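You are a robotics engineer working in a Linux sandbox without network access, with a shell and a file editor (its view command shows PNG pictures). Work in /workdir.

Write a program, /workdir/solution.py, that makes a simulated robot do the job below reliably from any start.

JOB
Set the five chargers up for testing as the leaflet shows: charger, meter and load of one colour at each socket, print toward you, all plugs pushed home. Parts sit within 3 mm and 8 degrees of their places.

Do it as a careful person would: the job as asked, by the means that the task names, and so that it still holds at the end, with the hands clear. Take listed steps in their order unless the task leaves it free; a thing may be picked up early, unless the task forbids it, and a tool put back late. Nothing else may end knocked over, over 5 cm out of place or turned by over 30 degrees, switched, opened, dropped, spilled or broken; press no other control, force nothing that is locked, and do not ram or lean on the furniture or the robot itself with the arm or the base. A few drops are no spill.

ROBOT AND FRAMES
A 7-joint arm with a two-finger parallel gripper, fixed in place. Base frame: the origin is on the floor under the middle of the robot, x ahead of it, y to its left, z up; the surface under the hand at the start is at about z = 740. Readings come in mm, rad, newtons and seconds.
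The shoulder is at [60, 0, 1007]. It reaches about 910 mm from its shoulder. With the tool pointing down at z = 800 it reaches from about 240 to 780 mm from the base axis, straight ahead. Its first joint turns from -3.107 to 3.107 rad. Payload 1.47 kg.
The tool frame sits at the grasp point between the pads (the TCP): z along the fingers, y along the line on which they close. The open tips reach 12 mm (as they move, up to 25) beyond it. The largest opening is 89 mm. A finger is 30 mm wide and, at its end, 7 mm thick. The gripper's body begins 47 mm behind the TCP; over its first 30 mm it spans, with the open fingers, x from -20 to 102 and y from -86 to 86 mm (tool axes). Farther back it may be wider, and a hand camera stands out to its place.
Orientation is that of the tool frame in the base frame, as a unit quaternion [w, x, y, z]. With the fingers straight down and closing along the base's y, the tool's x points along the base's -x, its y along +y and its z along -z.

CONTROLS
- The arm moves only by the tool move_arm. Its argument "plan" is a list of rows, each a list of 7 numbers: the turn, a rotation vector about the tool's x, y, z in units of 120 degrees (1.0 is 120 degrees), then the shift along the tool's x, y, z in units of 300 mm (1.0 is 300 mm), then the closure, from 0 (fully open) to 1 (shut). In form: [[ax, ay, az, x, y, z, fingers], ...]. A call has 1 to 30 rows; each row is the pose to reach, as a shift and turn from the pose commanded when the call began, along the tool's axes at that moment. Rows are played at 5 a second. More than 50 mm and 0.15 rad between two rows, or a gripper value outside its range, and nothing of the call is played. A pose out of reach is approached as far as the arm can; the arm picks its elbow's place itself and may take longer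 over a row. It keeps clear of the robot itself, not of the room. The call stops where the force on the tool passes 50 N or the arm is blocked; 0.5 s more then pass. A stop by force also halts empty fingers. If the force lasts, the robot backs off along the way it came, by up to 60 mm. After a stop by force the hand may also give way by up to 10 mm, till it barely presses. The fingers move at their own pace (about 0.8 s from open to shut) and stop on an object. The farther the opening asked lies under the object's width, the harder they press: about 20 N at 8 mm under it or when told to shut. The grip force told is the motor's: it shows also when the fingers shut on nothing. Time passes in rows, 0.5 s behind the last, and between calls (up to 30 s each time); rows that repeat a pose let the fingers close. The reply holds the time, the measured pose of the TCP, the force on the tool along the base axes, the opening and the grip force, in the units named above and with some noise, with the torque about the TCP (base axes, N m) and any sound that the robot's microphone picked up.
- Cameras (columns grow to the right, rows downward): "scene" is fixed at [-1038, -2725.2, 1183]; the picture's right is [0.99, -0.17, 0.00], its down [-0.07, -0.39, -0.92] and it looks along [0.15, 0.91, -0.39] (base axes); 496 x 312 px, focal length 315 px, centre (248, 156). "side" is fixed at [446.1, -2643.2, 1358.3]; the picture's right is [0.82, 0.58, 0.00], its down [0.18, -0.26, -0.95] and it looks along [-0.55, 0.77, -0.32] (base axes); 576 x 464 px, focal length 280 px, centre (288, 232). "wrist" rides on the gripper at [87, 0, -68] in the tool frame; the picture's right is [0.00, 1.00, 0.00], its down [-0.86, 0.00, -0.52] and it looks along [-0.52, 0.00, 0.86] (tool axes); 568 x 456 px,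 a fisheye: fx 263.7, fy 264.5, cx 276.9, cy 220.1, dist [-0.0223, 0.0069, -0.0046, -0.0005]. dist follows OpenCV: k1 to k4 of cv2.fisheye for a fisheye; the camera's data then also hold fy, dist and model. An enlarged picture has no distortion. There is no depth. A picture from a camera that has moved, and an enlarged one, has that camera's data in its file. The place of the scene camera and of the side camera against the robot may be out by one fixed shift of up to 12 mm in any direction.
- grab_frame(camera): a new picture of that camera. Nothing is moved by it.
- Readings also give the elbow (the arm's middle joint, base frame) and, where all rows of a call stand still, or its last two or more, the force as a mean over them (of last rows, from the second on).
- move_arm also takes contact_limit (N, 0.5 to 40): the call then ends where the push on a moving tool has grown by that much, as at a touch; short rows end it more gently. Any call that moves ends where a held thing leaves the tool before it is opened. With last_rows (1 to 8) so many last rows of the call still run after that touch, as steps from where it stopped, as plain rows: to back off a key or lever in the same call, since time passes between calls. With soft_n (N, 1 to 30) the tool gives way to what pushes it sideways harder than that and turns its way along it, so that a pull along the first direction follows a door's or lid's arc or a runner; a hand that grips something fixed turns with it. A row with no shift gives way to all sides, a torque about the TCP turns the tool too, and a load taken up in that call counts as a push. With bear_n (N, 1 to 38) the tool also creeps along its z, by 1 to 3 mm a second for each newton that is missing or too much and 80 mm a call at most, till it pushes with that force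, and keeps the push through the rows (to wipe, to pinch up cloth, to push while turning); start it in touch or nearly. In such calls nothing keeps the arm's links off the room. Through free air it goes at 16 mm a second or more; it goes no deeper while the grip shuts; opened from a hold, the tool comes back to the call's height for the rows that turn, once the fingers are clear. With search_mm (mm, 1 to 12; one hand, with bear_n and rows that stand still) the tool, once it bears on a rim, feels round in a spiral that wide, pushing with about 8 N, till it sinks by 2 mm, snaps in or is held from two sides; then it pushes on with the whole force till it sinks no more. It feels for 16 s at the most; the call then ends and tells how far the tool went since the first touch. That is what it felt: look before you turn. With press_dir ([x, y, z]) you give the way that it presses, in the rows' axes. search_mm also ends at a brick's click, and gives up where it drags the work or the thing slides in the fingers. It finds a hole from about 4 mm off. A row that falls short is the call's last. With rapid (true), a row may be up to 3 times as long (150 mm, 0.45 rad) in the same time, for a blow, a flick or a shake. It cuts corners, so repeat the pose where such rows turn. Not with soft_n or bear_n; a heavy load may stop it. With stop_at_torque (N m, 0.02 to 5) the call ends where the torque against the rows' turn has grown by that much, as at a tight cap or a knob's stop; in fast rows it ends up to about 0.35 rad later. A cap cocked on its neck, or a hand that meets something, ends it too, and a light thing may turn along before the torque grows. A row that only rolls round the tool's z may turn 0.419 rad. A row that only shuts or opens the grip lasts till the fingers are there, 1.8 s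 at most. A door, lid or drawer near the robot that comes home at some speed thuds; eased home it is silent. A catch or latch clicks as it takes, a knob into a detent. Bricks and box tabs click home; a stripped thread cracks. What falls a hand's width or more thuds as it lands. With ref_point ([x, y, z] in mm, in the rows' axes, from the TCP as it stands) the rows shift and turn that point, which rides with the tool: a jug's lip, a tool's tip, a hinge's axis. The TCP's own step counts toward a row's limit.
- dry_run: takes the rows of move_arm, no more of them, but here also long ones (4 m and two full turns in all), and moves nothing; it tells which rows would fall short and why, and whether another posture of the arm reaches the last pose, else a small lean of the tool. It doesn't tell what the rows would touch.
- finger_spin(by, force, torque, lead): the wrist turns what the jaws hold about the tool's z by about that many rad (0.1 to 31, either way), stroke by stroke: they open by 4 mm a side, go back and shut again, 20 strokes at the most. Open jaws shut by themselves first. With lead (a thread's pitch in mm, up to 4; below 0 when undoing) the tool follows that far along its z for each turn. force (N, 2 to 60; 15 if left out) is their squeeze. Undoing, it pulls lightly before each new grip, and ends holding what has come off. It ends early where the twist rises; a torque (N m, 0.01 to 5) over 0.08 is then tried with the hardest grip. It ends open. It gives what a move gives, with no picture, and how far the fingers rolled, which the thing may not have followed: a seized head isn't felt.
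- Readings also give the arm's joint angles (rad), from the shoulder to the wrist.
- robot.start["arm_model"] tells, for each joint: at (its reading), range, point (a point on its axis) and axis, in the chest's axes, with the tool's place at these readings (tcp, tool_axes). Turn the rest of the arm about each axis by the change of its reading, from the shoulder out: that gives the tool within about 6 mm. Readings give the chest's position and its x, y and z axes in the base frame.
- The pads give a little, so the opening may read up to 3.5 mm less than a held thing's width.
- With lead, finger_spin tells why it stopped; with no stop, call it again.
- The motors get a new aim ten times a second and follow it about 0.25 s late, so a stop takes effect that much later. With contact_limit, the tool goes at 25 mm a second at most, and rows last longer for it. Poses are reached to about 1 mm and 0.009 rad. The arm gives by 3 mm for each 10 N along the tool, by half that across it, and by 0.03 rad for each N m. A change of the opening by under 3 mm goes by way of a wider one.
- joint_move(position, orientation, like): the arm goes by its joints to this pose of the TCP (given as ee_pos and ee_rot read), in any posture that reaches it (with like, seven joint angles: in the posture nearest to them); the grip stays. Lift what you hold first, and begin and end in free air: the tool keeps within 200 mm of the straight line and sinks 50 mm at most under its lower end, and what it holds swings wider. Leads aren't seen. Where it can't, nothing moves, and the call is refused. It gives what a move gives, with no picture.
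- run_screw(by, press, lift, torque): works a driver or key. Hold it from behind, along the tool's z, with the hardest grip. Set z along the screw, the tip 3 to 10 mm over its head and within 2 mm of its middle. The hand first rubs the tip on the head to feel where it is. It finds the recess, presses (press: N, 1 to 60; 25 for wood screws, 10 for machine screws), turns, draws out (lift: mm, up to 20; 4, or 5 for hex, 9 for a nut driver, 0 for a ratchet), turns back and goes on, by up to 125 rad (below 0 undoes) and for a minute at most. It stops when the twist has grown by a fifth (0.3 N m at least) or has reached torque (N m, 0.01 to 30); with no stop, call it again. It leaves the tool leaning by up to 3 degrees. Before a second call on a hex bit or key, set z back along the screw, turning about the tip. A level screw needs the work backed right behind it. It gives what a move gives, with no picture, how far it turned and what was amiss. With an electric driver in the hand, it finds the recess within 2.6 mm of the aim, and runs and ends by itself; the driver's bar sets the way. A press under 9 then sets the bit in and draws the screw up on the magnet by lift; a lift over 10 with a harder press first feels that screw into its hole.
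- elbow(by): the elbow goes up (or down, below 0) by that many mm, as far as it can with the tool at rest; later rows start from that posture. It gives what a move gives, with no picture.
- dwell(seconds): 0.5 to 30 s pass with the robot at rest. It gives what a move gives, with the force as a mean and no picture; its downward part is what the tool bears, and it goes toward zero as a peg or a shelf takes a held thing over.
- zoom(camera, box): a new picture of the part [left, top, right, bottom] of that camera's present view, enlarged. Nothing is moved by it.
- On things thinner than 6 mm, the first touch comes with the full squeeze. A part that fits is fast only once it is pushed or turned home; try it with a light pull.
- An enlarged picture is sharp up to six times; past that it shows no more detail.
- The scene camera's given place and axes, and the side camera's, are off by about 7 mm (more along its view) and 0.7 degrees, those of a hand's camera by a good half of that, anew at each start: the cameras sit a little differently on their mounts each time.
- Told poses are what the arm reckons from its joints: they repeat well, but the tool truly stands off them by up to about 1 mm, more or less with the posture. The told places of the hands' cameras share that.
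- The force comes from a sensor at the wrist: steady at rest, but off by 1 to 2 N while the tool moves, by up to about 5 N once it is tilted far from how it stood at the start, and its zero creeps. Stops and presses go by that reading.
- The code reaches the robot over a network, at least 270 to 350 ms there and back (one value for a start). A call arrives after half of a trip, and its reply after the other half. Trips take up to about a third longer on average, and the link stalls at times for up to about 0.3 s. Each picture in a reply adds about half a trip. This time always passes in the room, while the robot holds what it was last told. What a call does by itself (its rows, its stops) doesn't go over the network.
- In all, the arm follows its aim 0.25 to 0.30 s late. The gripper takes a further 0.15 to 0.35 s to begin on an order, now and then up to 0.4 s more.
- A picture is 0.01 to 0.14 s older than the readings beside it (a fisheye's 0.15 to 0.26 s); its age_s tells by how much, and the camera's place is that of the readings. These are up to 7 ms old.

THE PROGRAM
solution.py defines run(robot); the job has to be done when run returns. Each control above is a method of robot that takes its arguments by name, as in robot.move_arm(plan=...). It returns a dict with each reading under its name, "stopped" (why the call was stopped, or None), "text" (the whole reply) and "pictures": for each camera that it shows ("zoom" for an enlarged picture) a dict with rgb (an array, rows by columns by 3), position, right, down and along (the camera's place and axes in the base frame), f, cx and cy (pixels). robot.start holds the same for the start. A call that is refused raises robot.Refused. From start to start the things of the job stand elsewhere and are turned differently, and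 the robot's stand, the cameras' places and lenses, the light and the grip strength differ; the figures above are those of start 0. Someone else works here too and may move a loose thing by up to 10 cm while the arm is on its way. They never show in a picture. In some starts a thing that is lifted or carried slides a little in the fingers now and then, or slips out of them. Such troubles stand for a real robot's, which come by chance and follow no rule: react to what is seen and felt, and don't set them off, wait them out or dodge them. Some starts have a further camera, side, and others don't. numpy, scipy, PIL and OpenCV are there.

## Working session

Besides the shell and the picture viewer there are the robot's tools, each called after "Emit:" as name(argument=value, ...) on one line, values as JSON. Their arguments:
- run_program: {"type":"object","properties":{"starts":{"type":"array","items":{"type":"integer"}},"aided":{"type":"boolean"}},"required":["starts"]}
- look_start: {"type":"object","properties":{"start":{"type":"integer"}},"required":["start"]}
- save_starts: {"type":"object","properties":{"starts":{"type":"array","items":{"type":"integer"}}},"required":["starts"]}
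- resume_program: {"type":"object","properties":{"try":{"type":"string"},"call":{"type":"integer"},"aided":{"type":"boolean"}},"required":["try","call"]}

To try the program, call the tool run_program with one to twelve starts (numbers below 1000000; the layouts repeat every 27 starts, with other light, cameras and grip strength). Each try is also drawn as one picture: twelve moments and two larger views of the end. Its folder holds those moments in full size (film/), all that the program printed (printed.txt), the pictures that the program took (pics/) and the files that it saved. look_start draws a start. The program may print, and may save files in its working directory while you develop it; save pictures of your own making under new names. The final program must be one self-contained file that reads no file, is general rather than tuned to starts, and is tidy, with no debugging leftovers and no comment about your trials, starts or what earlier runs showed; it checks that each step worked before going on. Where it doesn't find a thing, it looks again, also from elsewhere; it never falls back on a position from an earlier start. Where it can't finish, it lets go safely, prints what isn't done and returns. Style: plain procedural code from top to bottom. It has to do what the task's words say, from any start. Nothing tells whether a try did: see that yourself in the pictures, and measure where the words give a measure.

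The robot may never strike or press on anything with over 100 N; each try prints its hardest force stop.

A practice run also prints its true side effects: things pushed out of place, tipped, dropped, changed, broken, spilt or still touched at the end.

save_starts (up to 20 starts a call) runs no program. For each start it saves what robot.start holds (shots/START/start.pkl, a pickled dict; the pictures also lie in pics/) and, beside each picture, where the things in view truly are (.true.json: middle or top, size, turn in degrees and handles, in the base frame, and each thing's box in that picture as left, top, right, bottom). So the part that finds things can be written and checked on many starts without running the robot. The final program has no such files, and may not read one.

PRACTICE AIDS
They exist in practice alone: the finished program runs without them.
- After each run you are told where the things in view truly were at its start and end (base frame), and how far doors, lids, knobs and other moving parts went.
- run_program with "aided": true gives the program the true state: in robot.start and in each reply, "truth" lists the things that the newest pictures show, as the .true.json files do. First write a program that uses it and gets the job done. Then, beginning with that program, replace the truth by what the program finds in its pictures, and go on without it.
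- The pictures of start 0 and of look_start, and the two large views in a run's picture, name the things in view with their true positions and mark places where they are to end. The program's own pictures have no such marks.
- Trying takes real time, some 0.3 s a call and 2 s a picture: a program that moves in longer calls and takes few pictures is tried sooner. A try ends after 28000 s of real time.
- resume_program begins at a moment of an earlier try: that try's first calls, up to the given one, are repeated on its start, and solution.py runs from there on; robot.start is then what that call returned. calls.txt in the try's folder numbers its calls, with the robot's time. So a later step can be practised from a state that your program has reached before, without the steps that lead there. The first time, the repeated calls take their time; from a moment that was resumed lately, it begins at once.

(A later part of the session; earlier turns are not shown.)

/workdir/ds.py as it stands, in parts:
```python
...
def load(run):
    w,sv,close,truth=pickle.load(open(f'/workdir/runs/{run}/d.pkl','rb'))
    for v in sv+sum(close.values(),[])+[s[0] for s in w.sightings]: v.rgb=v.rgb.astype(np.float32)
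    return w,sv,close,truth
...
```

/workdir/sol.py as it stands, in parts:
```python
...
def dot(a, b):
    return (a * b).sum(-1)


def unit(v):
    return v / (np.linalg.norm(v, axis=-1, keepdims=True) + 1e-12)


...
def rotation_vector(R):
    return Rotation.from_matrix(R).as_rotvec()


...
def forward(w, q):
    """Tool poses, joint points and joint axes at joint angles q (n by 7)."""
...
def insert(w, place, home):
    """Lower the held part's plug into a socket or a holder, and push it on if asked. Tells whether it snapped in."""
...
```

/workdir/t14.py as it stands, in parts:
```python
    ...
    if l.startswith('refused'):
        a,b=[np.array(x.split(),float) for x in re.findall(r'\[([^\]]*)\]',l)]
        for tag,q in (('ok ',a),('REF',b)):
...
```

```bash
cd /workdir && grep -h "^refused" runs/018_start*/log.txt | sed 's/refused it found no way there; nothing moved//' ; grep -h REFUSED runs/018_start*/trace.txt | sed 's/.*} //' | sort | uniq -c; grep -h "pop\|thud" runs/018_start*/trace.txt | cut -c1-200; echo; grep -h inspected runs/018_start0/log.txt runs/018_start12/log.txt | cut -c11-90; grep -n -B3 -A3 "passed its limit" runs/018_start0/trace.txt | cut -c1-220
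```

```text
 [ 0.08  0.32 -0.12  2.08 -1.96 -0.64  1.21] [-0.83 -0.39  1.28  2.48 -1.49  0.07 -1.09]
 [ 0.08  0.32 -0.12  2.08 -1.96 -0.64  1.21] [-0.37 -0.03  0.58  2.28 -1.72 -0.29  0.06]
 [-0.12  0.14  0.21  2.2  -1.82 -0.46  0.61] [-0.37 -0.03  0.58  2.28 -1.72 -0.29  0.06]
 [-0.07  0.11  0.17  2.09 -2.05 -0.5   0.89] [-0.83 -0.39  1.28  2.48 -1.49  0.07 -1.09]
 [-0.07  0.11  0.17  2.09 -2.05 -0.5   0.89] [-0.45 -0.14  0.73  2.28 -1.77 -0.22 -0.1 ]
 [ 0.94  0.48 -0.12  1.57 -0.62  1.37 -1.05] [ 0.06 -0.32 -0.1   2.6   2.32  0.   -2.36]
 [ 1.21 -0.27 -0.71  2.56  2.67 -0.73 -1.92] [ 0.16  0.19  0.05  2.1   0.07  0.69 -0.36]
 [ 1.21 -0.27 -0.71  2.56  2.67 -0.73 -1.92] [ 0.69 -0.04 -0.33  2.33  1.37 -0.02 -1.14]
 [ 0.96 -0.16 -0.54  2.44  2.03 -0.37 -1.54] [ 0.69 -0.04 -0.33  2.33  1.37 -0.02 -1.14]
 [ 1.06 -0.21 -0.64  2.35  2.21 -0.47 -1.77] [ 0.16  0.19  0.05  2.1   0.07  0.69 -0.36]
 [ 1.06 -0.21 -0.64  2.35  2.21 -0.47 -1.77] [ 0.61 -0.01 -0.3   2.22  1.14  0.11 -1.07]
 [ 0.89 -0.1  -0.52  2.26  1.79 -0.18 -1.54] [ 0.61 -0.01 -0.3   2.22  1.14  0.11 -1.07]
 [ 1.6  -0.28 -1.14  2.12  1.94 -0.41 -1.83] [ 0.16  0.19  0.05  2.1   0.07  0.69 -0.36]
 [ 1.6  -0.28 -1.14  2.12  1.94 -0.41 -1.83] [ 0.88 -0.04 -0.55  2.11  1.01  0.14 -1.1 ]
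 [ 1.6  -0.28 -1.14  2.12  1.94 -0.41 -1.83] [ 1.24 -0.16 -0.84  2.12  1.47 -0.13 -1.46]
 [ 1.68 -0.36 -1.17  2.03  2.02 -0.53 -1.97] [ 2.35 -0.55 -1.97  1.9  -0.57  1.09 -2.75]
 [ 1.68 -0.36 -1.17  2.03  2.02 -0.53 -1.97] [ 2.01 -0.45 -1.57  1.96  0.72  0.28 -2.36]
 [ 1.68 -0.36 -1.17  2.03  2.02 -0.53 -1.97] [ 1.84 -0.4  -1.37  1.99  1.37 -0.12 -2.16]
 [ 1.68 -0.36 -1.17  2.03  2.02 -0.53 -1.97] [ 0.98 -0.34 -1.57  2.22 -0.42  0.96 -2.82]
 [ 1.68 -0.36 -1.17  2.03  2.02 -0.53 -1.97] [ 1.33 -0.35 -1.37  2.12  0.8   0.22 -2.4 ]
 [ 1.68 -0.36 -1.17  2.03  2.02 -0.53 -1.97] [ 1.5  -0.35 -1.27  2.08  1.41 -0.16 -2.18]
 [ 1.68 -0.36 -1.17  2.03  2.02 -0.53 -1.97] [ 1.9  -0.71 -1.79  1.39  0.7   0.48 -2.45]
 [ 1.68 -0.36 -1.17  2.03  2.02 -0.53 -1.97] [ 1.79 -0.53 -1.48  1.71  1.36 -0.03 -2.21]
 [ 1.68 -0.36 -1.17  2.03  2.02 -0.53 -1.97] [ 1.3  -0.57 -1.3   1.65  0.81  0.45 -2.43]
 [ 1.68 -0.36 -1.17  2.03  2.02 -0.53 -1.97] [ 0.86 -0.55 -1.17  2.44 -0.6   1.03 -2.67]
 [ 1.68 -0.36 -1.17  2.03  2.02 -0.53 -1.97] [ 1.27 -0.45 -1.17  2.23  0.71  0.25 -2.32]
 [ 1.68 -0.36 -1.17  2.03  2.02 -0.53 -1.97] [ 1.47 -0.4  -1.17  2.13  1.37 -0.14 -2.14]
 [ 1.97  0.38 -0.65  1.74  1.08  0.7   2.1 ] [ 2.47 -0.01 -0.98  2.24  2.19 -0.54  1.44]
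 [ 1.52  0.22 -0.09  2.07  1.44  0.1   2.  ] [ 1.14  0.07  0.39  2.4   1.81 -0.49  1.9 ]
 [0.73 0.88 0.09 0.96 0.65 1.37 1.4 ] [ 0.13  0.44  0.05  1.89 -1.68 -0.44  1.25]
 [ 0.44  0.66  0.05  1.43 -0.49  0.46  1.31] [ 0.13  0.44  0.05  1.89 -1.68 -0.44  1.25]
 [ 0.   -0.5   0.74  2.52  0.61  0.63  2.66] [ 1.89  0.44 -1.22  1.85  0.45  1.17  2.82]
     32 it found no way there; nothing moved
696 1332.9 move_arm {'bear_n': 11.4, 'soft_n': 2.3, 'rows': 9, 'to': [0.0, 0.0, 0.0, 1.0]} [504.7, -65.4, 926.5] [0.0, 1.0, 0.003, 0.008]  [-1.5, 0.4, 10.4] 28.0  heard: snap, pop
721 1380.2 move_arm {'bear_n': 11.1, 'soft_n': 2.5385164807134504, 'rows': 9, 'to': [0.0, 0.0, 0.0, 1.0]} [505.7, -129.8, 926.4] [0.0, 1.0, 0.0, 0.002]  [-2.2, 1.3, 11.9] 28.0  heard: snap, pop
747 1426.2 move_arm {'bear_n': 11.2, 'soft_n': 2.5, 'rows': 9, 'to': [0.0, 0.0, 0.0, 1.0]} [504.7, -1.0, 926.3] [0.002, 1.0, 0.001, 0.001]  [-1.2, 0.0, 11.0] 28.0  heard: snap, pop
797 1519.4 move_arm {'bear_n': 11.3, 'soft_n': 2.5099019513592786, 'rows': 9, 'to': [0.0, 0.0, 0.0, 1.0]} [505.4, 63.6, 925.8] [0.0, 1.0, 0.002, -0.003]  [-1.3, -0.4, 10.6] 28.0  heard: snap, pop
699 1453.3 move_arm {'bear_n': 12.3, 'soft_n': 2.4123105625617662, 'rows': 9, 'to': [0.0, 0.0, 0.0, 1.0]} [504.7, -115.1, 925.6] [0.0, 1.0, 0.0, -0.003]  [-1.8, 0.6, 12.4] 28.0  heard: snap, pop
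723 1500.0 move_arm {'bear_n': 12.2, 'soft_n': 2.447213595499958, 'rows': 9, 'to': [0.0, 0.0, 0.0, 1.0]} [504.1, -179.4, 926.9] [0.002, 1.0, -0.003, 0.0]  [-1.4, 1.3, 13.4] 28.0  heard: snap, pop
747 1545.9 move_arm {'bear_n': 12.4, 'soft_n': 2.316227766016838, 'rows': 9, 'to': [0.0, 0.0, 0.0, 1.0]} [504.4, -50.2, 926.2] [0.003, 1.0, 0.0, -0.003]  [-1.7, -0.2, 12.0] 28.0  heard: snap, pop
772 1593.8 move_arm {'bear_n': 12.1, 'soft_n': 2.4123105625617662, 'rows': 9, 'to': [0.0, 0.0, 0.0, 1.0]} [503.7, -243.2, 925.5] [-0.003, 0.002, 1.0, 0.002]  [-1.3, 0.9, 12.1] 28.0  heard: snap, pop
797 1641.2 move_arm {'bear_n': 12.3, 'soft_n': 2.360555127546399, 'rows': 9, 'to': [0.0, 0.0, 0.0, 1.0]} [504.9, 13.9, 926.6] [0.002, 1.0, 0.0, -0.003]  [-1.1, 0.6, 11.9] 28.0  heard: snap, pop
688 1309.9 move_arm {'bear_n': 12.2, 'soft_n': 2.282842712474619, 'rows': 9, 'to': [0.0, 0.0, 0.0, 1.0]} [543.4, 379.1, 927.1] [-0.031, 0.921, 0.38, 0.08]  [-1.7, -1.2, 12.7] 28.1  heard: snap, pop
714 1360.5 move_arm {'bear_n': 12.1, 'soft_n': 2.282842712474619, 'rows': 9, 'to': [0.0, 0.0, 0.0, 1.0]} [588.2, 332.9, 912.3] [0.035, 0.919, 0.385, -0.079]  [-1.7, -0.9, 11.8] 30.1  heard: snap, pop
798 1514.6 move_arm {'bear_n': 12.7, 'soft_n': 2.632455532033676, 'rows': 9, 'to': [0.0, 0.0, 0.0, 1.0]} [454.8, 471.6, 928.3] [0.001, 0.924, 0.383, -0.005]  [-0.3, -0.4, 11.1] 28.1  heard: snap, pop

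red charger 2 0.9 180 [ 0.6  0.3 -0.7] 0.4 ink 2.0
green charger 2 0.83 173 [ 0.4  0.9 -0.8] 0.8 ink 2.0
blue charger 2 0.84 191 [ 0.9  0.3 -0.6] 0.5 ink 2.0
yellow charger 2 0.94 184 [ 0.5  0.5 -0.6] 0.7 ink 2.0
white charger 2 0.86 218 [ 0.3  0.4 -0.4] 0.5 ink 2.0
red meter 2 0.87 247 [ 0.3  0.  -0.4] 0.8 ink 2.0
green meter 2 0.87 234 [ 0.4  0.2 -0.5] 0.5 ink 2.0
blue meter 2 0.86 247 [ 0.4  0.2 -0.3] 0.5 ink 2.0
yellow meter 2 0.86 246 [ 0.2  0.3 -0.1] 0.4 ink 2.0
white meter 2 0.77 246 [ 0.1  0.  -0.2] 0.5 ink 2.0
red load 2 0.77 384 [ 0.4  0.1 -0.5] 0.3 ink 2.0
green load 2 0.83 378 [ 0.4  0.6 -0.5] 0.2 ink 2.0
blue load 2 0.79 396 [ 0.3  0.3 -0.5] 0.4 ink 2.0
yellow load 2 0.86 396 [ 0.   0.2 -0.1] 0.5 ink 2.0
white load 2 0.81 396 [-0.   0.1 -0.4] 0.4 ink 2.0
red charger 2 0.83 172 [ 0.1  0.8 -0.8] 0.7 ink 2.0
green charger 2 0.83 219 [ 0.1  0.4 -0.3] 0.8 ink 2.0
blue charger 2 0.82 174 [ 0.3  0.2 -0.7] 0.6 ink 2.0
yellow charger 2 0.95 176 [ 0.2  0.5 -0.7] 0.3 ink 2.0
white charger 2 0.81 190 [-0.3  0.1 -0.5] 0.5 ink 2.0
red meter 2 0.88 230 [-0.2  1.  -0.5] 0.8 ink 2.0
green meter 2 0.88 247 [ 0.6 -0.5 -0.1] 0.7 ink 2.0
blue meter 2 0.88 231 [ 0.  -0.2 -0.6] 0.5 ink 2.0
yellow meter 2 0.92 235 [ 0.2  0.1 -0.6] 0.3 ink 2.0
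white meter 2 0.73 250 [ 0.1 -0.4 -0.4] 0.2 ink 2.0
red load 2 0.8 378 [-0.1  1.1 -0.7] 0.1 ink 2.0
green load 2 0.87 396 [ 0.8 -0.2 -0.5] 0.2 ink 2.0
blue load 2 0.83 396 [ 0.1 -0.1 -0.7] 0.1 ink 2.0
yellow load 2 0.87 378 [ 0.3  0.2 -0.7] 0.4 ink 2.0
white load 2 0.8 396 [ 0.1 -0.4 -0.6] 0.3 ink 2.0
771-547 1064.4 move_arm {'contact_limit': 5.0, 'rows': 5, 'to': [0.2, -0.3, 37.8, 1.0]} [502.3, -65.1, 883.4] [0.001, 0.707, 0.707, 0.001]  [-0.1, 0.4, -0.8] 0.0  
772-548 1066.9 move_arm {'contact_limit': 4.0, 'rows': 11, 'to': [0.1, 0.4, 26.5, 1.0]} [502.9, -64.8, 865.5] [0.001, 0.707, 0.707, 0.001]  [0.0, 0.0, -0.6] 0.0 stopped in row 8: the force on the tool changed by as much 
773-#   touched [0.2 0.2 4.6] [ 0.   0.  -0.6]
774:549 1069.0 move_arm {'bear_n': 31.2, 'soft_n': 2.4123105625617662, 'rows': 9, 'to': [0.0, 0.0, 0.0, 1.0]} [505.6, -65.1, 860.9] [0.001, 0.707, 0.707, 0.003]  [0.3, 0.1, 0.1] 3.2 stopped in row 7: the force on the too
775-      TRUE red wall charger (503.0, -65.0, 809.0, -90.0, 0) -> (503.0, -65.0, 804.0, -90.0, 0)
776-#    press 32.0 {'soft_n': 2.4123105625617662} [0.3 0.1 0.1] [0.   0.02 0.01] True 1069
777-#   pressed red True [ 3. -0. -0.] [0.3 0.1 0.1]
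```

```bash
cd /workdir && grep -v "gripped\|press \|pushed\|lowered\|touched\|pressed\|inspected" runs/018_start12/log.txt | cut -c1-150 | sed -n '18,52p'; echo; grep -v "gripped\|press \|pushed\|lowered\|touched\|pressed\|inspected" runs/018_start21/log.txt | cut -c1-150 | awk '/load|PRINT|nothing|stalled/{print; p=2; next} p>0{print; p--}' | head -70
```

```text
384 red charger -> goal cost 0.9 36.0 50.0 [50, 10]
  second look 0.99 112 0.2 0.6 ink 1.0
  in hand 0.92 [-0.24 -0.33 -0.05] [-0.2  0.   0. ] ink 0.5
  in hand 0.86 [0.12 0.32 0.08] [ 0.3  0.  -0. ] ink 0.5
463 green charger -> flat cost 2.1 36.0 50.0 [11, 10]
  second look 0.89 104 0.3 0.5 ink 1.0
PRINT Setback: the hand is hemmed in.
refused it found no way there; nothing moved [ 1.21 -0.27 -0.71  2.56  2.67 -0.73 -1.92] [ 0.16  0.19  0.05  2.1   0.07  0.69 -0.36]
refused it found no way there; nothing moved [ 1.21 -0.27 -0.71  2.56  2.67 -0.73 -1.92] [ 0.69 -0.04 -0.33  2.33  1.37 -0.02 -1.14]
refused it found no way there; nothing moved [ 0.96 -0.16 -0.54  2.44  2.03 -0.37 -1.54] [ 0.69 -0.04 -0.33  2.33  1.37 -0.02 -1.14]
PRINT Setback: the green charger could not be brought to a place.
refused it found no way there; nothing moved [ 1.06 -0.21 -0.64  2.35  2.21 -0.47 -1.77] [ 0.16  0.19  0.05  2.1   0.07  0.69 -0.36]
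refused it found no way there; nothing moved [ 1.06 -0.21 -0.64  2.35  2.21 -0.47 -1.77] [ 0.61 -0.01 -0.3   2.22  1.14  0.11 -1.07]
refused it found no way there; nothing moved [ 0.89 -0.1  -0.52  2.26  1.79 -0.18 -1.54] [ 0.61 -0.01 -0.3   2.22  1.14  0.11 -1.07]
PRINT Setback: the green charger could not be brought to a place.
refused it found no way there; nothing moved [ 1.6  -0.28 -1.14  2.12  1.94 -0.41 -1.83] [ 0.16  0.19  0.05  2.1   0.07  0.69 -0.36]
refused it found no way there; nothing moved [ 1.6  -0.28 -1.14  2.12  1.94 -0.41 -1.83] [ 0.88 -0.04 -0.55  2.11  1.01  0.14 -1.1 ]
refused it found no way there; nothing moved [ 1.6  -0.28 -1.14  2.12  1.94 -0.41 -1.83] [ 1.24 -0.16 -0.84  2.12  1.47 -0.13 -1.46]
PRINT Setback: the green charger could not be brought to a place.
refused it found no way there; nothing moved [ 1.68 -0.36 -1.17  2.03  2.02 -0.53 -1.97] [ 2.35 -0.55 -1.97  1.9  -0.57  1.09 -2.75]
refused it found no way there; nothing moved [ 1.68 -0.36 -1.17  2.03  2.02 -0.53 -1.97] [ 2.01 -0.45 -1.57  1.96  0.72  0.28 -2.36]
refused it found no way there; nothing moved [ 1.68 -0.36 -1.17  2.03  2.02 -0.53 -1.97] [ 1.84 -0.4  -1.37  1.99  1.37 -0.12 -2.16]
refused it found no way there; nothing moved [ 1.68 -0.36 -1.17  2.03  2.02 -0.53 -1.97] [ 0.98 -0.34 -1.57  2.22 -0.42  0.96 -2.82]
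refused it found no way there; nothing moved [ 1.68 -0.36 -1.17  2.03  2.02 -0.53 -1.97] [ 1.33 -0.35 -1.37  2.12  0.8   0.22 -2.4 ]
refused it found no way there; nothing moved [ 1.68 -0.36 -1.17  2.03  2.02 -0.53 -1.97] [ 1.5  -0.35 -1.27  2.08  1.41 -0.16 -2.18]
refused it found no way there; nothing moved [ 1.68 -0.36 -1.17  2.03  2.02 -0.53 -1.97] [ 1.9  -0.71 -1.79  1.39  0.7   0.48 -2.45]
refused it found no way there; nothing moved [ 1.68 -0.36 -1.17  2.03  2.02 -0.53 -1.97] [ 1.79 -0.53 -1.48  1.71  1.36 -0.03 -2.21]
refused it found no way there; nothing moved [ 1.68 -0.36 -1.17  2.03  2.02 -0.53 -1.97] [ 1.3  -0.57 -1.3   1.65  0.81  0.45 -2.43]
refused it found no way there; nothing moved [ 1.68 -0.36 -1.17  2.03  2.02 -0.53 -1.97] [ 0.86 -0.55 -1.17  2.44 -0.6   1.03 -2.67]
refused it found no way there; nothing moved [ 1.68 -0.36 -1.17  2.03  2.02 -0.53 -1.97] [ 1.27 -0.45 -1.17  2.23  0.71  0.25 -2.32]
refused it found no way there; nothing moved [ 1.68 -0.36 -1.17  2.03  2.02 -0.53 -1.97] [ 1.47 -0.4  -1.17  2.13  1.37 -0.14 -2.14]
found green charger 0.78 3 ([125.0, 206.0, 16.0], 'z', [0.96, 0.22, -0.17], 'print', [0.18, 0.0, 0.98])
577 blue charger -> holder cost 4.2 36.0 50.0 [30, 60]
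  second look 0.97 96 0.2 0.4 ink 0.7
  in hand 0.98 [-0.17 -0.26  0.62] [-0.5 -0.  -0. ] ink 0.0

found yellow load 0.78 3 ([-92.0, -196.0, 23.0], 'z', [0.84, 0.54, -0.03], 'print', [-0.54, 0.84, -0.01])
found red load 0.93 3 ([14.0, -300.0, 42.0], 'z', [0.0, -0.0, 1.0], 'print', [-1.0, 0.0, 0.0])
found blue load 0.87 3 ([-179.0, -315.0, 37.0], 'z', [-0.0, -0.0, 1.0], 'print', [0.47, -0.88, -0.0])
found green load 0.85 3 ([-52.0, -396.0, 38.0], 'z', [-0.01, -0.0, 1.0], 'print', [0.75, -0.66, 0.0])
found white charger 0.91 3 ([15.0, 301.0, 53.0], 'z', [-0.0, -0.01, 1.0], 'print', [-1.0, -0.0, -0.0])
found white meter 0.83 3 ([-150.0, 66.0, 47.0], 'z', [-0.0, -0.0, 1.0], 'print', [-1.0, -0.03, -0.0])
nothing at [  5. 124.  67.] None
found white load 0.87 3 ([-204.0, -199.0, 37.0], 'z', [-0.0, 0.0, 1.0], 'print', [0.74, -0.67, 0.0])
400 white charger -> goal cost 0.0 36.0 50.0 [0, 0]
  second look 0.98 110 0.3 0.6 ink 0.8
refused it found no way there; nothing moved [ 1.97  0.38 -0.65  1.74  1.08  0.7   2.1 ] [ 2.47 -0.01 -0.98  2.24  2.19 -0.54  1.44]
refused it found no way there; nothing moved [ 1.52  0.22 -0.09  2.07  1.44  0.1   2.  ] [ 1.14  0.07  0.39  2.4   1.81 -0.49  1.9 ]
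  in hand 0.91 [-0.07 -1.36 -1.53] [ 0.2 -0.  -0. ] ink 0.7
  in hand 0.93 [-0.03  0.16 -0.18] [ 1.1 -0.   0. ] ink 0.6
refused it found no way there; nothing moved [0.73 0.88 0.09 0.96 0.65 1.37 1.4 ] [ 0.13  0.44  0.05  1.89 -1.68 -0.44  1.25]
refused it found no way there; nothing moved [ 0.44  0.66  0.05  1.43 -0.49  0.46  1.31] [ 0.13  0.44  0.05  1.89 -1.68 -0.44  1.25]
  in hand 0.93 [0.02 0.02 0.55] [-0.1 -0.   0. ] ink 0.0
  in hand 0.91 [0.03 0.1  0.43] [0.2 0.  0. ] ink 0.0
PRINT Setback: a move was stopped: stopped in row 4: the force on the tool changed by as much as was asked; the commanded pose now lies on the row's l
  in hand 0.7 [-0.11  0.02  0.09] [-0.1  0.   0. ] ink 1.0
  searched False [-0.7 -2.9 10.8]
1270 red load -> goal cost 0.1 28.0 42.0 [10, 10]
  second look 0.94 184 0.3 0.2 ink 0.3
  in hand 0.83 [ 0.06 -0.66 -0.7 ] [-0.1  0.   0. ] ink 0.9
1318 green load -> goal cost 0.4 30.0 44.0 [10, 10]
  second look 0.93 190 0.5 0.6 ink 0.6
  in hand 0.83 [ 0.36 -0.54 -1.14] [-0.2  0.   0. ] ink 1.0
1369 blue load -> goal cost 0.1 28.0 42.0 [0, 0]
  second look 0.97 191 0.4 0.5 ink 0.7
  in hand 0.63 [-0.14  4.13 -6.64] [25.9  0.   0. ] ink 1.0
PRINT Setback: the blue load could not be brought to a place.
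PRINT Setback: the blue load could not be brought to a place.
PRINT Setback: the blue load could not be brought to a place.
PRINT Setback: the blue load could not be brought to a place.
refused it found no way there; nothing moved [ 0.   -0.5   0.74  2.52  0.61  0.63  2.66] [ 1.89  0.44 -1.22  1.85  0.45  1.17  2.82]
found blue load 0.92 3 ([-90.0, 100.0, 37.0], 'z', [-0.0, -0.01, 1.0], 'print', [1.0, 0.06, 0.0])
1470 white load -> goal cost 0.1 28.0 42.0 [0, 0]
  second look 0.94 191 0.3 0.3 ink 0.7
  in hand 0.72 [-0.03 -0.06 -0.83] [0.7 0.  0. ] ink 1.0
1523 blue load -> goal cost 0.4 30.0 44.0 [10, 10]
  second look 0.89 191 0.4 0.4 ink 1.0
  in hand 0.93 [-0.37 -0.16 -0.27] [ 1.5 -0.  -0. ] ink 0.9
stalled ['yellow load']
found yellow load 0.69 3 ([-92.0, -196.0, 23.0], 'z', [0.84, 0.54, -0.03], 'print', [-0.54, 0.84, -0.02])
stalled ['yellow load']
found yellow load 0.72 3 ([-92.0, -196.0, 22.0], 'z', [0.83, 0.55, -0.04], 'print', [-0.55, 0.83, -0.01])
stalled ['yellow load']
found yellow load 0.74 3 ([-92.0, -196.0, 23.0], 'z', [0.84, 0.55, -0.03], 'print', [-0.55, 0.84, -0.02])
stalled ['yellow load']
PRINT Not done: yellow load.
```

```bash
cd /workdir && cat > t19.py <<'EOF'
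import sys,re,glob,pickle; sys.path.insert(0,'/workdir')
from sol import *
data=[]
for run in glob.glob('runs/01[68]_start*'):
    try: w=pickle.load(open(run+'/w.pkl','rb'))
    except Exception: continue
    prev=None
    for l in open(run+'/trace.txt'):
        if l.startswith('# refused'):
            a,b=[np.array(x.split(),float) for x in re.findall(r'\[([^\]]*)\]',l)]
            data.append((w,0,a,b,run))
        elif re.match(r'\d+ \S+ joint_move',l):
            arrs=re.findall(r'\[([^\]]*)\]',l); like=np.array(arrs[0].split(','),float); q=np.array(arrs[3].split(','),float)
            if prev is not None and 'stopped' not in l: data.append((w,1,prev,q,run))
            prev=q
            if np.abs(like-q).max()>0.15: data.append((w,2,like,q,run))
        elif ' move_arm ' in l: prev=None
def feats(w,a,b):
    q=a+np.linspace(0,1,40)[:,None]*(b-a)
    T,p,k=forward(w,q)
    J=np.concatenate([np.cross(k,T[:,None,:3,3]-p)/300,k],2)
    sv=np.linalg.svd(J,compute_uv=False)[:,-1]
    path=T[:,:3,3]; bulge=np.linalg.norm(np.cross(path-path[0],unit(path[-1]-path[0])),axis=1).max()
    R=T[:,:3,:3]; ang=np.degrees(np.linalg.norm(rotation_vector(np.swapaxes(R[0],-1,-2)@R),axis=1))
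    return sv.min(),sv[-1],bulge,min(path[0,2],path[-1,2])-path[:,2].min(),ang.max()-ang[-1],np.degrees(np.arccos(-T[:,2,2].clip(-1,1))).max()
ok=np.array([feats(w,a,b) for w,s,a,b,r in data if s==1])
print(len(ok),'ok percentiles\n',np.percentile(ok,[0,0.5,2,10,50,90,99,100],axis=0).round(2))
seen=set()
for w,s,a,b,r in data:
    if s==0 and '018' in r and tuple(b) not in seen:
        seen.add(tuple(b)); print(np.round(feats(w,a,b),2))
print('crossing ok:')
for w,s,a,b,r in data:
    if s==1 and a[5]*b[5]<0: print(a.round(2),b.round(2),np.round(feats(w,a,b)[:2],2))
print('off like', sum(s==2 for _,s,*_ in data))
for w,s,a,b,r in [d for d in data if d[1]==2][:8]: print(a.round(2),b.round(2))
EOF
timeout 500 python t19.py 2>&1 | cut -c1-150 | head -90
```

```text
2332 ok percentiles
 [[0.0000e+00 0.0000e+00 0.0000e+00 0.0000e+00 0.0000e+00 0.0000e+00]
 [0.0000e+00 4.0000e-02 6.0000e-02 0.0000e+00 0.0000e+00 1.2000e-01]
 [1.0000e-02 1.0000e-01 2.9000e-01 0.0000e+00 0.0000e+00 2.6000e-01]
 [9.0000e-02 2.0000e-01 8.3000e-01 0.0000e+00 0.0000e+00 1.0120e+01]
 [3.2000e-01 3.5000e-01 7.6200e+00 0.0000e+00 0.0000e+00 2.9120e+01]
 [4.1000e-01 4.4000e-01 5.9120e+01 8.4900e+00 2.1000e-01 4.8620e+01]
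 [4.8000e-01 4.9000e-01 1.3851e+02 3.2120e+01 6.2240e+01 6.1980e+01]
 [4.9000e-01 5.0000e-01 1.6551e+02 4.0560e+01 1.4143e+02 9.8740e+01]]
[2.000e-02 1.000e-01 8.392e+01 0.000e+00 0.000e+00 5.869e+01]
[ 0.    0.12 11.34  0.    0.   48.21]
[2.0000e-02 8.0000e-02 1.4108e+02 2.5690e+01 0.0000e+00 5.4090e+01]
[ 0.27  0.27 39.64 35.21  3.96 27.44]
[1.000e-02 1.000e-01 7.790e+01 0.000e+00 0.000e+00 5.044e+01]
[3.000e-02 3.000e-02 9.610e+00 0.000e+00 0.000e+00 4.997e+01]
[1.000e-02 1.000e-02 1.070e+01 0.000e+00 0.000e+00 5.258e+01]
[1.0000e-01 1.0000e-01 1.0964e+02 2.1320e+01 0.0000e+00 5.6290e+01]
[1.000e-02 4.000e-01 9.534e+01 0.000e+00 1.350e+00 4.904e+01]
[1.000e-02 6.000e-02 4.581e+01 0.000e+00 0.000e+00 4.905e+01]
[1.000e-02 1.100e-01 3.538e+01 0.000e+00 0.000e+00 5.467e+01]
[ 0.    0.12 48.48  0.    0.   65.14]
[0.000e+00 3.000e-02 1.068e+01 0.000e+00 0.000e+00 6.487e+01]
[1.0000e-02 3.1000e-01 1.6558e+02 0.0000e+00 9.3200e+00 7.1500e+01]
[1.000e-02 2.700e-01 5.929e+01 0.000e+00 0.000e+00 7.163e+01]
[1.000e-02 8.000e-02 1.377e+01 0.000e+00 0.000e+00 7.099e+01]
[1.0000e-02 1.9000e-01 1.4209e+02 0.0000e+00 0.0000e+00 6.7350e+01]
[1.000e-02 2.300e-01 4.395e+01 0.000e+00 0.000e+00 6.755e+01]
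[1.00e-02 5.00e-02 4.85e+00 0.00e+00 0.00e+00 6.68e+01]
[1.000e-02 2.600e-01 7.164e+01 0.000e+00 0.000e+00 8.989e+01]
[1.000e-02 1.100e-01 1.747e+01 0.000e+00 0.000e+00 8.520e+01]
[1.000e-02 2.800e-01 6.726e+01 0.000e+00 0.000e+00 9.048e+01]
[2.000e-02 3.200e-01 8.313e+01 0.000e+00 0.000e+00 6.799e+01]
[2.000e-02 2.700e-01 3.284e+01 0.000e+00 0.000e+00 6.808e+01]
[1.000e-02 6.000e-02 2.870e+00 0.000e+00 0.000e+00 6.757e+01]
crossing ok:
[ 0.95  0.05  0.16  2.11 -0.46  0.77 -0.61] [ 0.34  0.29 -0.05  2.31 -1.68 -0.63 -0.48] [0.02 0.16]
[ 0.34  0.29 -0.05  2.31 -1.68 -0.63 -0.48] [ 0.53  0.39 -0.03  1.93 -0.63  0.33 -1.4 ] [0.04 0.24]
[ 1.16  0.37 -0.06  1.95  0.57  0.64  0.48] [ 2.28  0.21 -0.75  2.48  2.21 -0.74  0.48] [0.01 0.23]
[ 2.28  0.21 -0.75  2.48  2.21 -0.74  0.48] [ 1.33 -0.06 -0.32  2.33 -0.26  0.92 -1.2 ] [0.01 0.42]
[ 1.12  0.19 -0.04  2.21  0.61  0.57  0.4 ] [ 2.41  0.21 -0.75  2.44  2.22 -0.75  0.43] [0.01 0.23]
[ 2.41  0.21 -0.75  2.44  2.22 -0.75  0.43] [ 1.73 -0.06 -0.56  2.3  -0.27  0.95 -1.2 ] [0.01 0.37]
[0.28 0.24 0.02 2.13 0.58 0.59 0.44] [ 1.83  0.45 -0.3   2.03  2.22 -0.74  0.22] [0.01 0.24]
[ 1.83  0.45 -0.3   2.03  2.22 -0.74  0.22] [ 1.32  0.32 -0.13  1.86 -0.17  1.   -1.32] [0.01 0.38]
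[ 0.29  0.03 -0.16  2.22  0.93  1.08 -1.48] [ 1.14  0.33 -0.18  1.95  2.67 -0.75  0.14] [0.04 0.28]
[ 1.14  0.33 -0.18  1.95  2.67 -0.75  0.14] [ 0.98  0.2  -0.15  2.06 -0.2   0.92 -1.28] [0.01 0.41]
[ 0.29  0.03 -0.15  2.22  0.93  1.08 -1.48] [ 1.16  0.34 -0.21  1.95  2.69 -0.75  0.13] [0.04 0.28]
[ 1.16  0.34 -0.21  1.95  2.69 -0.75  0.13] [ 0.92  0.2  -0.09  2.06 -0.22  0.92 -1.27] [0.01 0.41]
[ 0.28  0.03 -0.15  2.22  0.93  1.08 -1.48] [ 1.15  0.33 -0.19  1.96  2.68 -0.74  0.14] [0.04 0.28]
[ 1.15  0.33 -0.19  1.96  2.68 -0.74  0.14] [ 1.02  0.2  -0.19  2.06 -0.19  0.92 -1.29] [0.02 0.41]
[ 0.29  0.03 -0.15  2.22  0.93  1.07 -1.48] [ 1.14  0.33 -0.19  1.96  2.69 -0.74  0.13] [0.04 0.28]
[ 1.14  0.33 -0.19  1.96  2.69 -0.74  0.13] [ 1.02  0.2  -0.19  2.07 -0.18  0.91 -1.3 ] [0.02 0.41]
[ 0.28  0.03 -0.15  2.22  0.93  1.08 -1.48] [ 1.14  0.34 -0.19  1.95  2.68 -0.75  0.13] [0.04 0.28]
[ 1.14  0.34 -0.19  1.95  2.68 -0.75  0.13] [ 1.01  0.2  -0.19  2.06 -0.19  0.92 -1.29] [0.02 0.41]
[ 0.69  0.25 -0.01  2.37  0.93  0.09  0.34] [ 1.09  0.28 -0.14  2.42  0.75 -0.2   0.09] [0.07 0.08]
[ 0.98 -0.05 -0.14  2.33  1.28  0.13  0.99] [ 1.16 -0.09 -0.33  2.33  1.78 -0.01  0.77] [0.07 0.07]
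[ 1.46 -0.18 -0.67  2.31  2.81 -0.28  0.26] [ 1.59  0.06 -0.8   2.46  2.66  0.06  0.51] [0.04 0.1 ]
[-0.24 -0.16  0.14  2.24 -0.19  1.01 -1.75] [ 0.33  0.19 -0.18  2.48  1.78 -0.68  0.61] [0.01 0.19]
[ 0.33  0.19 -0.18  2.48  1.78 -0.68  0.61] [ 0.4   0.34 -0.45  2.07  0.92  0.39  1.66] [0.02 0.24]
[0.18 0.06 0.11 2.33 0.59 0.58 0.41] [ 0.79  0.11  0.24  2.33  2.47 -0.71  0.47] [0.01 0.25]
[ 0.79  0.11  0.24  2.33  2.47 -0.71  0.47] [ 0.73 -0.04  0.05  2.39 -0.24  0.84 -1.2 ] [0.   0.46]
[ 0.38 -0.23 -0.04  2.69  0.66  0.53  0.28] [-0.04 -0.34  0.62  2.61  2.83 -0.74  0.22] [0.03 0.24]
[-0.04 -0.34  0.62  2.61  2.83 -0.74  0.22] [ 0.24 -0.49  0.11  2.7  -0.16  0.98 -1.21] [0.03 0.49]
[-0.32 -0.78 -0.06  2.97  0.45  0.83  0.37] [-0.8  -0.16  0.72  2.46  2.7  -0.74  0.28] [0.04 0.21]
[-0.8  -0.16  0.72  2.46  2.7  -0.74  0.28] [-0.47 -0.3   0.16  2.54 -0.17  0.94 -1.24] [0.01 0.47]
[-1.03 -0.36 -0.15  2.8   1.06  0.72 -0.79] [-0.6  -0.28  0.69  2.53  2.83 -0.74  0.18] [0.06 0.23]
[-0.6  -0.28  0.69  2.53  2.83 -0.74  0.18] [-0.23 -0.41  0.12  2.62 -0.16  0.98 -1.23] [0.03 0.49]
[-0.15 -0.45  0.1   2.86  1.78  0.12 -0.08] [ 0.34 -0.35  0.11  2.81  2.15 -0.31  0.32] [0.05 0.09]
[ 0.79 -0.27  0.16  2.76  2.57 -0.73  0.67] [ 0.47 -0.52  0.05  2.82 -0.2   0.9  -1.14] [0.01 0.47]
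[ 0.23  0.21 -0.05  2.13  0.59  0.62  0.44] [-0.53 -0.35  1.31  2.71  2.59 -0.76  0.35] [0.01 0.14]
[-0.53 -0.35  1.31  2.71  2.59 -0.76  0.35] [ 0.01 -0.46  0.09  2.66 -0.17  1.   -1.21] [0.02 0.49]
[ 0.04 -0.34 -0.49  2.55  1.17  0.19  0.56] [ 0.29  0.24 -0.62  2.4   2.2  -0.74  0.42] [0.   0.24]
[ 0.29  0.24 -0.62  2.4   2.2  -0.74  0.42] [-0.24  0.29 -0.32  2.11  1.01  0.3  -0.68] [0.  0.2]
[-0.18 -0.79 -0.49  2.77  1.54  0.57  2.59] [-0.84 -0.27  0.18  2.4  -2.42 -0.71 -0.25] [0.07 0.24]
[-0.43  0.03 -0.05  2.11 -1.05  0.29  0.82] [-0.8  -0.21  0.14  2.41 -2.22 -0.65  1.25] [0.  0.2]
[-1.88  0.26  0.99  2.31 -2.37 -0.74 -0.17] [-1.76  0.05  1.03  2.19 -1.    0.22  0.49] [0.   0.12]
[-1.16  0.18  0.48  2.2  -0.87  0.32 -0.15] [-1.64  0.25  0.79  2.39 -1.28 -0.2  -0.26] [0.03 0.03]
[-0.96  0.09  0.14  2.1  -2.26 -0.64  0.48] [-0.68  0.2   0.18  1.86 -1.11  0.43 -0.7 ] [0.01 0.24]
[-0.94  0.09  0.56  2.74 -1.62  0.02  0.49] [-1.94  0.49  0.89  2.62 -1.61 -0.64 -0.6 ] [0.   0.17]
[-1.94  0.49  0.89  2.62 -1.61 -0.64 -0.6 ] [-1.39  0.52  0.56  2.2  -1.22  0.   -0.93] [0.04 0.1 ]
[-1.08 -0.36 -0.1   2.8   0.77  0.67 -2.35] [-1.15 -0.46  0.2   2.8  -0.94 -0.02 -1.52] [0.11 0.11]
[-1.21 -0.55  0.51  2.79 -2.65 -0.71 -0.68] [-0.06 -0.57 -0.02  2.87 -0.24  0.92 -1.08] [0.04 0.45]
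[-0.09  0.02 -0.2   2.2   1.03  0.04  1.34] [ 0.43 -0.56 -0.49  2.81  2.64 -0.72  0.72] [0.  0.3]
[ 0.43 -0.56 -0.49  2.81  2.64 -0.72  0.72] [ 0.2  -0.58 -0.25  2.85  1.2   0.1  -0.18] [0.01 0.11]
[-1.56  0.67  0.03  1.33  0.81  1.26 -1.29] [-1.65  0.24  0.56  2.39 -2.19 -0.75 -0.42] [0.02 0.24]
[-1.19  0.02  0.31  2.47 -0.79 -0.07 -0.03] [-0.74 -0.19  0.07  2.55  0.61  0.62  0.37] [0.03 0.34]
[ 0.54  0.03 -0.61  2.26  1.55  0.12  0.14] [ 0.61  0.03 -0.5   2.3   2.03 -0.31  0.27] [0.   0.04]
[ 0.65  0.04 -0.38  2.33  2.57 -0.74  0.36] [-0.62 -0.3  -0.01  2.76  1.13  0.74 -0.83] [0.02 0.34]
[-0.08 -0.43 -0.16  2.59  0.13  0.75 -0.67] [ 0.57 -0.35 -0.12  2.69  2.07 -0.68 -0.94] [0.02 0.21]
[ 1.1   0.11 -0.82  2.35  1.76 -0.26  0.53] [ 0.71  0.03 -0.65  2.26  1.24  0.24  0.76] [0.01 0.15]
[-0.02 -0.39 -0.21  2.46  0.09  0.83 -0.63] [ 0.62 -0.33 -0.24  2.53  2.16 -0.74 -1.14] [0.02 0.24]
```

```bash
cd /workdir && cat > t19.py <<'EOF'
import sys,re,glob,pickle; sys.path.insert(0,'/workdir')
from sol import *
np.set_printoptions(suppress=True,linewidth=200)
data=[]
for run in glob.glob('runs/01[68]_start*'):
    try: w=pickle.load(open(run+'/w.pkl','rb'))
    except Exception: continue
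    prev=None; held=False
    for l in open(run+'/trace.txt'):
        if l.startswith('#   gripped'): held=True
        if ' move_arm ' in l:
            to=re.search(r"'to': \[([^\]]*)\]",l).group(1).split(',')
            if float(to[3])<1: held=False
        if l.startswith('# refused'):
            a,b=[np.array(x.split(),float) for x in re.findall(r'\[([^\]]*)\]',l)]
            data.append((w,0,a,b,run,held))
        elif re.match(r'\d+ \S+ joint_move',l):
            arrs=re.findall(r'\[([^\]]*)\]',l); like=np.array(arrs[0].split(','),float); q=np.array(arrs[3].split(','),float)
            if prev is not None and 'stopped' not in l: data.append((w,1,prev,q,run,held))
            prev=q
        elif ' move_arm ' in l: prev=None
def feats(w,a,b):
    q=a+np.linspace(0,1,40)[:,None]*(b-a)
    T,p,k=forward(w,q)
    J=np.concatenate([np.cross(k,T[:,None,:3,3]-p)/300,k],2)
    sv=np.linalg.svd(J,compute_uv=False)[:,-1]
    tilt=np.degrees(np.arccos(-T[:,2,2].clip(-1,1)))
    return sv.min(),tilt[0],tilt[-1],tilt.max(), T[:,2,3].min()
print('refused held',[int(d[5]) for d in data if d[1]==0 and '018' in d[4]])
print('ok held total',sum(d[1]==1 and d[5] for d in data))
for w,s,a,b,r,h in data:
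    if s==1 and h:
        f=feats(w,a,b)
        if f[0]<0.08: print('ok held',r[-8:],a.round(2),b.round(2),np.round(f,2))
seen=set()
for w,s,a,b,r,h in data:
    if s==0 and '018' in r and tuple(a) not in seen:
        seen.add(tuple(a)); print('ref',int(h),np.round(feats(w,a,b),2))
pickle.dump([(s,a,b,r,h) for w,s,a,b,r,h in data],open('jm.pkl','wb'))
EOF
timeout 500 python t19.py 2>&1 | cut -c1-170 | head -60
```

```text
refused held [1, 1, 1, 1, 1, 1, 1, 1, 1, 1, 1, 1, 1, 1, 1, 1, 1, 1, 1, 1, 1, 1, 1, 1, 1, 1, 1, 1, 1, 1, 1, 1]
ok held total 225
ok held 6_start6 [ 0.69  0.25 -0.01  2.37  0.93  0.09  0.34] [ 1.09  0.28 -0.14  2.42  0.75 -0.2   0.09] [  0.07  26.57  34.93  34.93 812.84]
ok held 6_start6 [ 1.09  0.28 -0.14  2.42  0.75 -0.2   0.09] [ 1.27  0.32  0.01  2.4   0.81 -0.55 -0.4 ] [  0.08  34.93  50.28  50.28 833.86]
ok held 6_start6 [ 1.6   0.22 -0.27  2.3   1.26 -0.39 -0.83] [ 1.1   0.16  0.26  2.09  1.79 -0.48 -1.46] [  0.08  49.09  49.17  49.73 930.55]
ok held 6_start6 [ 0.98 -0.05 -0.14  2.33  1.28  0.13  0.99] [ 1.16 -0.09 -0.33  2.33  1.78 -0.01  0.77] [  0.07  47.6   51.4   51.4  980.04]
ok held 6_start6 [ 1.16 -0.09 -0.33  2.33  1.78 -0.01  0.77] [ 1.32 -0.14 -0.51  2.33  2.26 -0.15  0.55] [  0.04  51.4   47.81  51.4  960.28]
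ok held 6_start6 [ 1.32 -0.14 -0.51  2.33  2.26 -0.15  0.55] [ 1.46 -0.18 -0.67  2.31  2.81 -0.28  0.26] [  0.04  47.81  39.9   47.81 936.98]
ok held 6_start6 [ 1.46 -0.18 -0.67  2.31  2.81 -0.28  0.26] [ 1.59  0.06 -0.8   2.46  2.66  0.06  0.51] [  0.04  39.9   40.01  40.05 838.18]
ok held _start21 [ 1.52  0.22 -0.09  2.07  1.44  0.1   2.  ] [ 1.4   0.18  0.05  2.15  1.5  -0.04  2.01] [  0.06  48.16  46.28  48.16 938.85]
ok held _start21 [ 1.4   0.18  0.05  2.15  1.5  -0.04  2.01] [ 1.33  0.15  0.14  2.23  1.62 -0.2   1.96] [  0.    46.28  44.06  46.28 924.82]
ok held _start21 [ 1.33  0.15  0.14  2.23  1.62 -0.2   1.96] [ 1.31  0.1   0.18  2.3   1.77 -0.33  1.87] [  0.    44.06  41.62  44.06 915.22]
ok held _start21 [ 1.31  0.1   0.18  2.3   1.77 -0.33  1.87] [ 1.32  0.06  0.2   2.39  1.84 -0.48  1.87] [  0.05  41.62  39.85  41.62 906.71]
ok held _start21 [ 0.32  0.55  0.    1.66 -1.04 -0.01  1.26] [ 0.23  0.48  0.03  1.82 -1.22 -0.23  1.11] [  0.05  53.79  54.02  54.1  957.83]
ok held _start21 [ 0.23  0.48  0.03  1.82 -1.22 -0.23  1.11] [ 0.15  0.44  0.02  1.88 -1.68 -0.46  1.26] [  0.04  54.02  50.    54.03 932.18]
ok held 8_start0 [-0.05 -0.02  0.24  2.19 -1.91 -0.36  0.39] [-0.41 -0.14  0.7   2.28 -1.8  -0.21 -0.06] [   0.01   51.15   52.45   52.5  1010.87]
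ok held 8_start0 [-0.41 -0.14  0.7   2.28 -1.8  -0.21 -0.06] [-0.58 -0.24  0.96  2.38 -1.62 -0.05 -0.62] [  0.01  52.45  51.67  52.47 980.92]
ok held 8_start0 [-0.58 -0.24  0.96  2.38 -1.62 -0.05 -0.62] [-0.8  -0.35  1.27  2.48 -1.53  0.11 -1.06] [  0.05  51.67  50.17  51.67 920.61]
ref 1 [  0.02  42.9   39.94  58.69 954.87]
ref 1 [  0.    48.21  39.7   48.21 903.72]
ref 1 [  0.02  40.35  49.69  54.09 903.32]
ref 1 [  0.02  37.79  49.69  54.04 929.01]
ref 1 [  0.27  25.22   0.    27.44 913.06]
ref 1 [  0.01  40.18  50.24  50.44 896.23]
ref 1 [  0.03  46.57  49.97  49.97 951.86]
ref 1 [  0.01  46.66  50.24  52.38 922.45]
ref 1 [  0.1   39.87  49.29  56.29 913.7 ]
ref 1 [  0.01   9.96   9.83  49.04 868.52]
ref 1 [  0.    39.98  48.89  49.11 933.3 ]
ref 1 [  0.01  39.49   9.83  54.49 886.22]
ref 1 [   0.01   53.31   50.96   54.88 1016.06]
ref 1 [  0.    53.86   9.83  65.25 886.22]
ref 1 [  0.01  53.35   0.47  71.5  895.79]
```

```bash
cd /workdir && cat > t20.py <<'EOF'
import sys,pickle; sys.path.insert(0,'/workdir')
from sol import *
np.set_printoptions(suppress=True,linewidth=200)
data=pickle.load(open('jm.pkl','rb')); ws={}
def feats(w,a,b):
    s=np.linspace(0,1,41); q=a+s[:,None]*(b-a)
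    T,p,k=forward(w,q); R=T[:,:3,:3]
    J=np.concatenate([np.cross(k,T[:,None,:3,3]-p)/300,k],2)
    sv=np.linalg.svd(J,compute_uv=False)[:,-1]
    up=R[:,2,:]  # world up in tool axes
    ang=lambda u,v:np.degrees(np.arccos(np.clip(dot(u,v),-1,1)))
    S=R[0]@Rotation.from_rotvec(s[:,None]*rotation_vector(R[0].T@R[-1])).as_matrix()
    dev=np.degrees(np.linalg.norm(rotation_vector(np.swapaxes(S,1,2)@R),axis=1)).max()
    return sv[-1],ang(up[0],up[-1]),ang(up[0],up).max()-ang(up[0],up[-1]),np.minimum(ang(up,up[0]),ang(up,up[-1])).max(),ang(up,S[:,2,:]).max(),dev
rows={0:[],1:[]}
for s,a,b,r,h in data:
    if h and s<2 and (s or '018' in r):
        w=ws.setdefault(r,None) or pickle.load(open(r+'/w.pkl','rb')); ws[r]=w
        rows[s].append(feats(w,a,b))
print('sv_end, up change, overshoot, min-to-ends, up dev, full dev')
ok=np.array(rows[1]); print(np.percentile(ok,[0,50,90,97,99,100],axis=0).round(2))
print(ok[np.argsort(-ok[:,4])[:6]].round(2))
print(np.unique(np.array(rows[0]).round(2),axis=0))
EOF
timeout 500 python t20.py 2>&1 | cut -c1-170 | head -60
```

```text
sv_end, up change, overshoot, min-to-ends, up dev, full dev
[[  0.     0.     0.     0.     0.     0.  ]
 [  0.32   0.53   0.     0.88   0.45   0.54]
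 [  0.42  31.69   1.11  17.45   7.52   9.25]
 [  0.44  89.84   6.36  46.91  20.31  27.43]
 [  0.47  90.36   9.27  55.42  41.87  57.1 ]
 [  0.5   91.77  17.75  56.61  48.09 179.59]]
[[  0.21  90.11   6.96  53.41  48.09  59.15]
 [  0.41  90.29   0.    56.03  45.89 177.68]
 [  0.27  90.82   5.15  56.24  43.91  50.64]
 [  0.25  90.37   1.    56.61  35.41  42.08]
 [  0.28  89.64   0.05  51.63  32.46  35.56]
 [  0.4   59.94   1.71  40.05  22.73  24.06]]
[[  0.01  47.35   0.    24.37   3.49   3.58]
 [  0.03  12.1    0.     6.05   2.34   2.52]
 [  0.03  30.66   0.    15.19   1.26   1.27]
 [  0.03  54.95   0.    28.7    5.1    5.19]
 [  0.05  35.1    0.    17.65   2.23   2.33]
 [  0.06   8.92   0.22   4.44   3.04   3.11]
 [  0.06  33.53   0.    16.77   1.89   2.04]
 [  0.06  39.23   0.17  18.97  10.81  12.16]
 [  0.08  27.54   0.68  15.49   8.68   9.51]
 [  0.08  34.91   0.    17.68   1.42   1.49]
 [  0.08  90.04   4.18  47.15  26.85  39.71]
 [  0.1   10.72   5.83  16.55  18.85  18.86]
 [  0.1   88.85   0.    52.03  15.28  15.44]
 [  0.1   89.16   6.61  43.73  36.67  48.93]
 [  0.1   90.39   0.    61.6   22.93  23.14]
 [  0.11   2.74   0.     1.79   2.57   2.57]
 [  0.11  11.88   3.49   5.95   8.35   8.54]
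 [  0.11  41.5    0.    21.23   3.67   3.87]
 [  0.12   8.92   3.76   8.67   9.28   9.34]
 [  0.12  16.95   0.     8.35   2.63   2.71]
 [  0.19  53.62  14.36  60.21  37.05  37.05]
 [  0.23  60.82   0.    33.59   8.8    8.98]
 [  0.26  71.1    0.    41.17  14.72  15.06]
 [  0.27  25.19   3.85  25.8   23.18  23.2 ]
 [  0.27  57.55   0.    32.33   7.57   7.83]
 [  0.27  60.42   0.    33.8    5.68   5.82]
 [  0.28  75.38   0.    41.37  12.26  12.79]
 [  0.31  52.94  14.31  61.53  82.39 178.94]
 [  0.32  53.06  11.01  58.67  32.75  32.77]
 [  0.4    0.14  39.26  39.4   39.46  39.52]
 [  0.4   29.95   0.    15.16  26.18  27.35]
 [  0.4   44.19   0.    21.09  26.31  28.01]]
```

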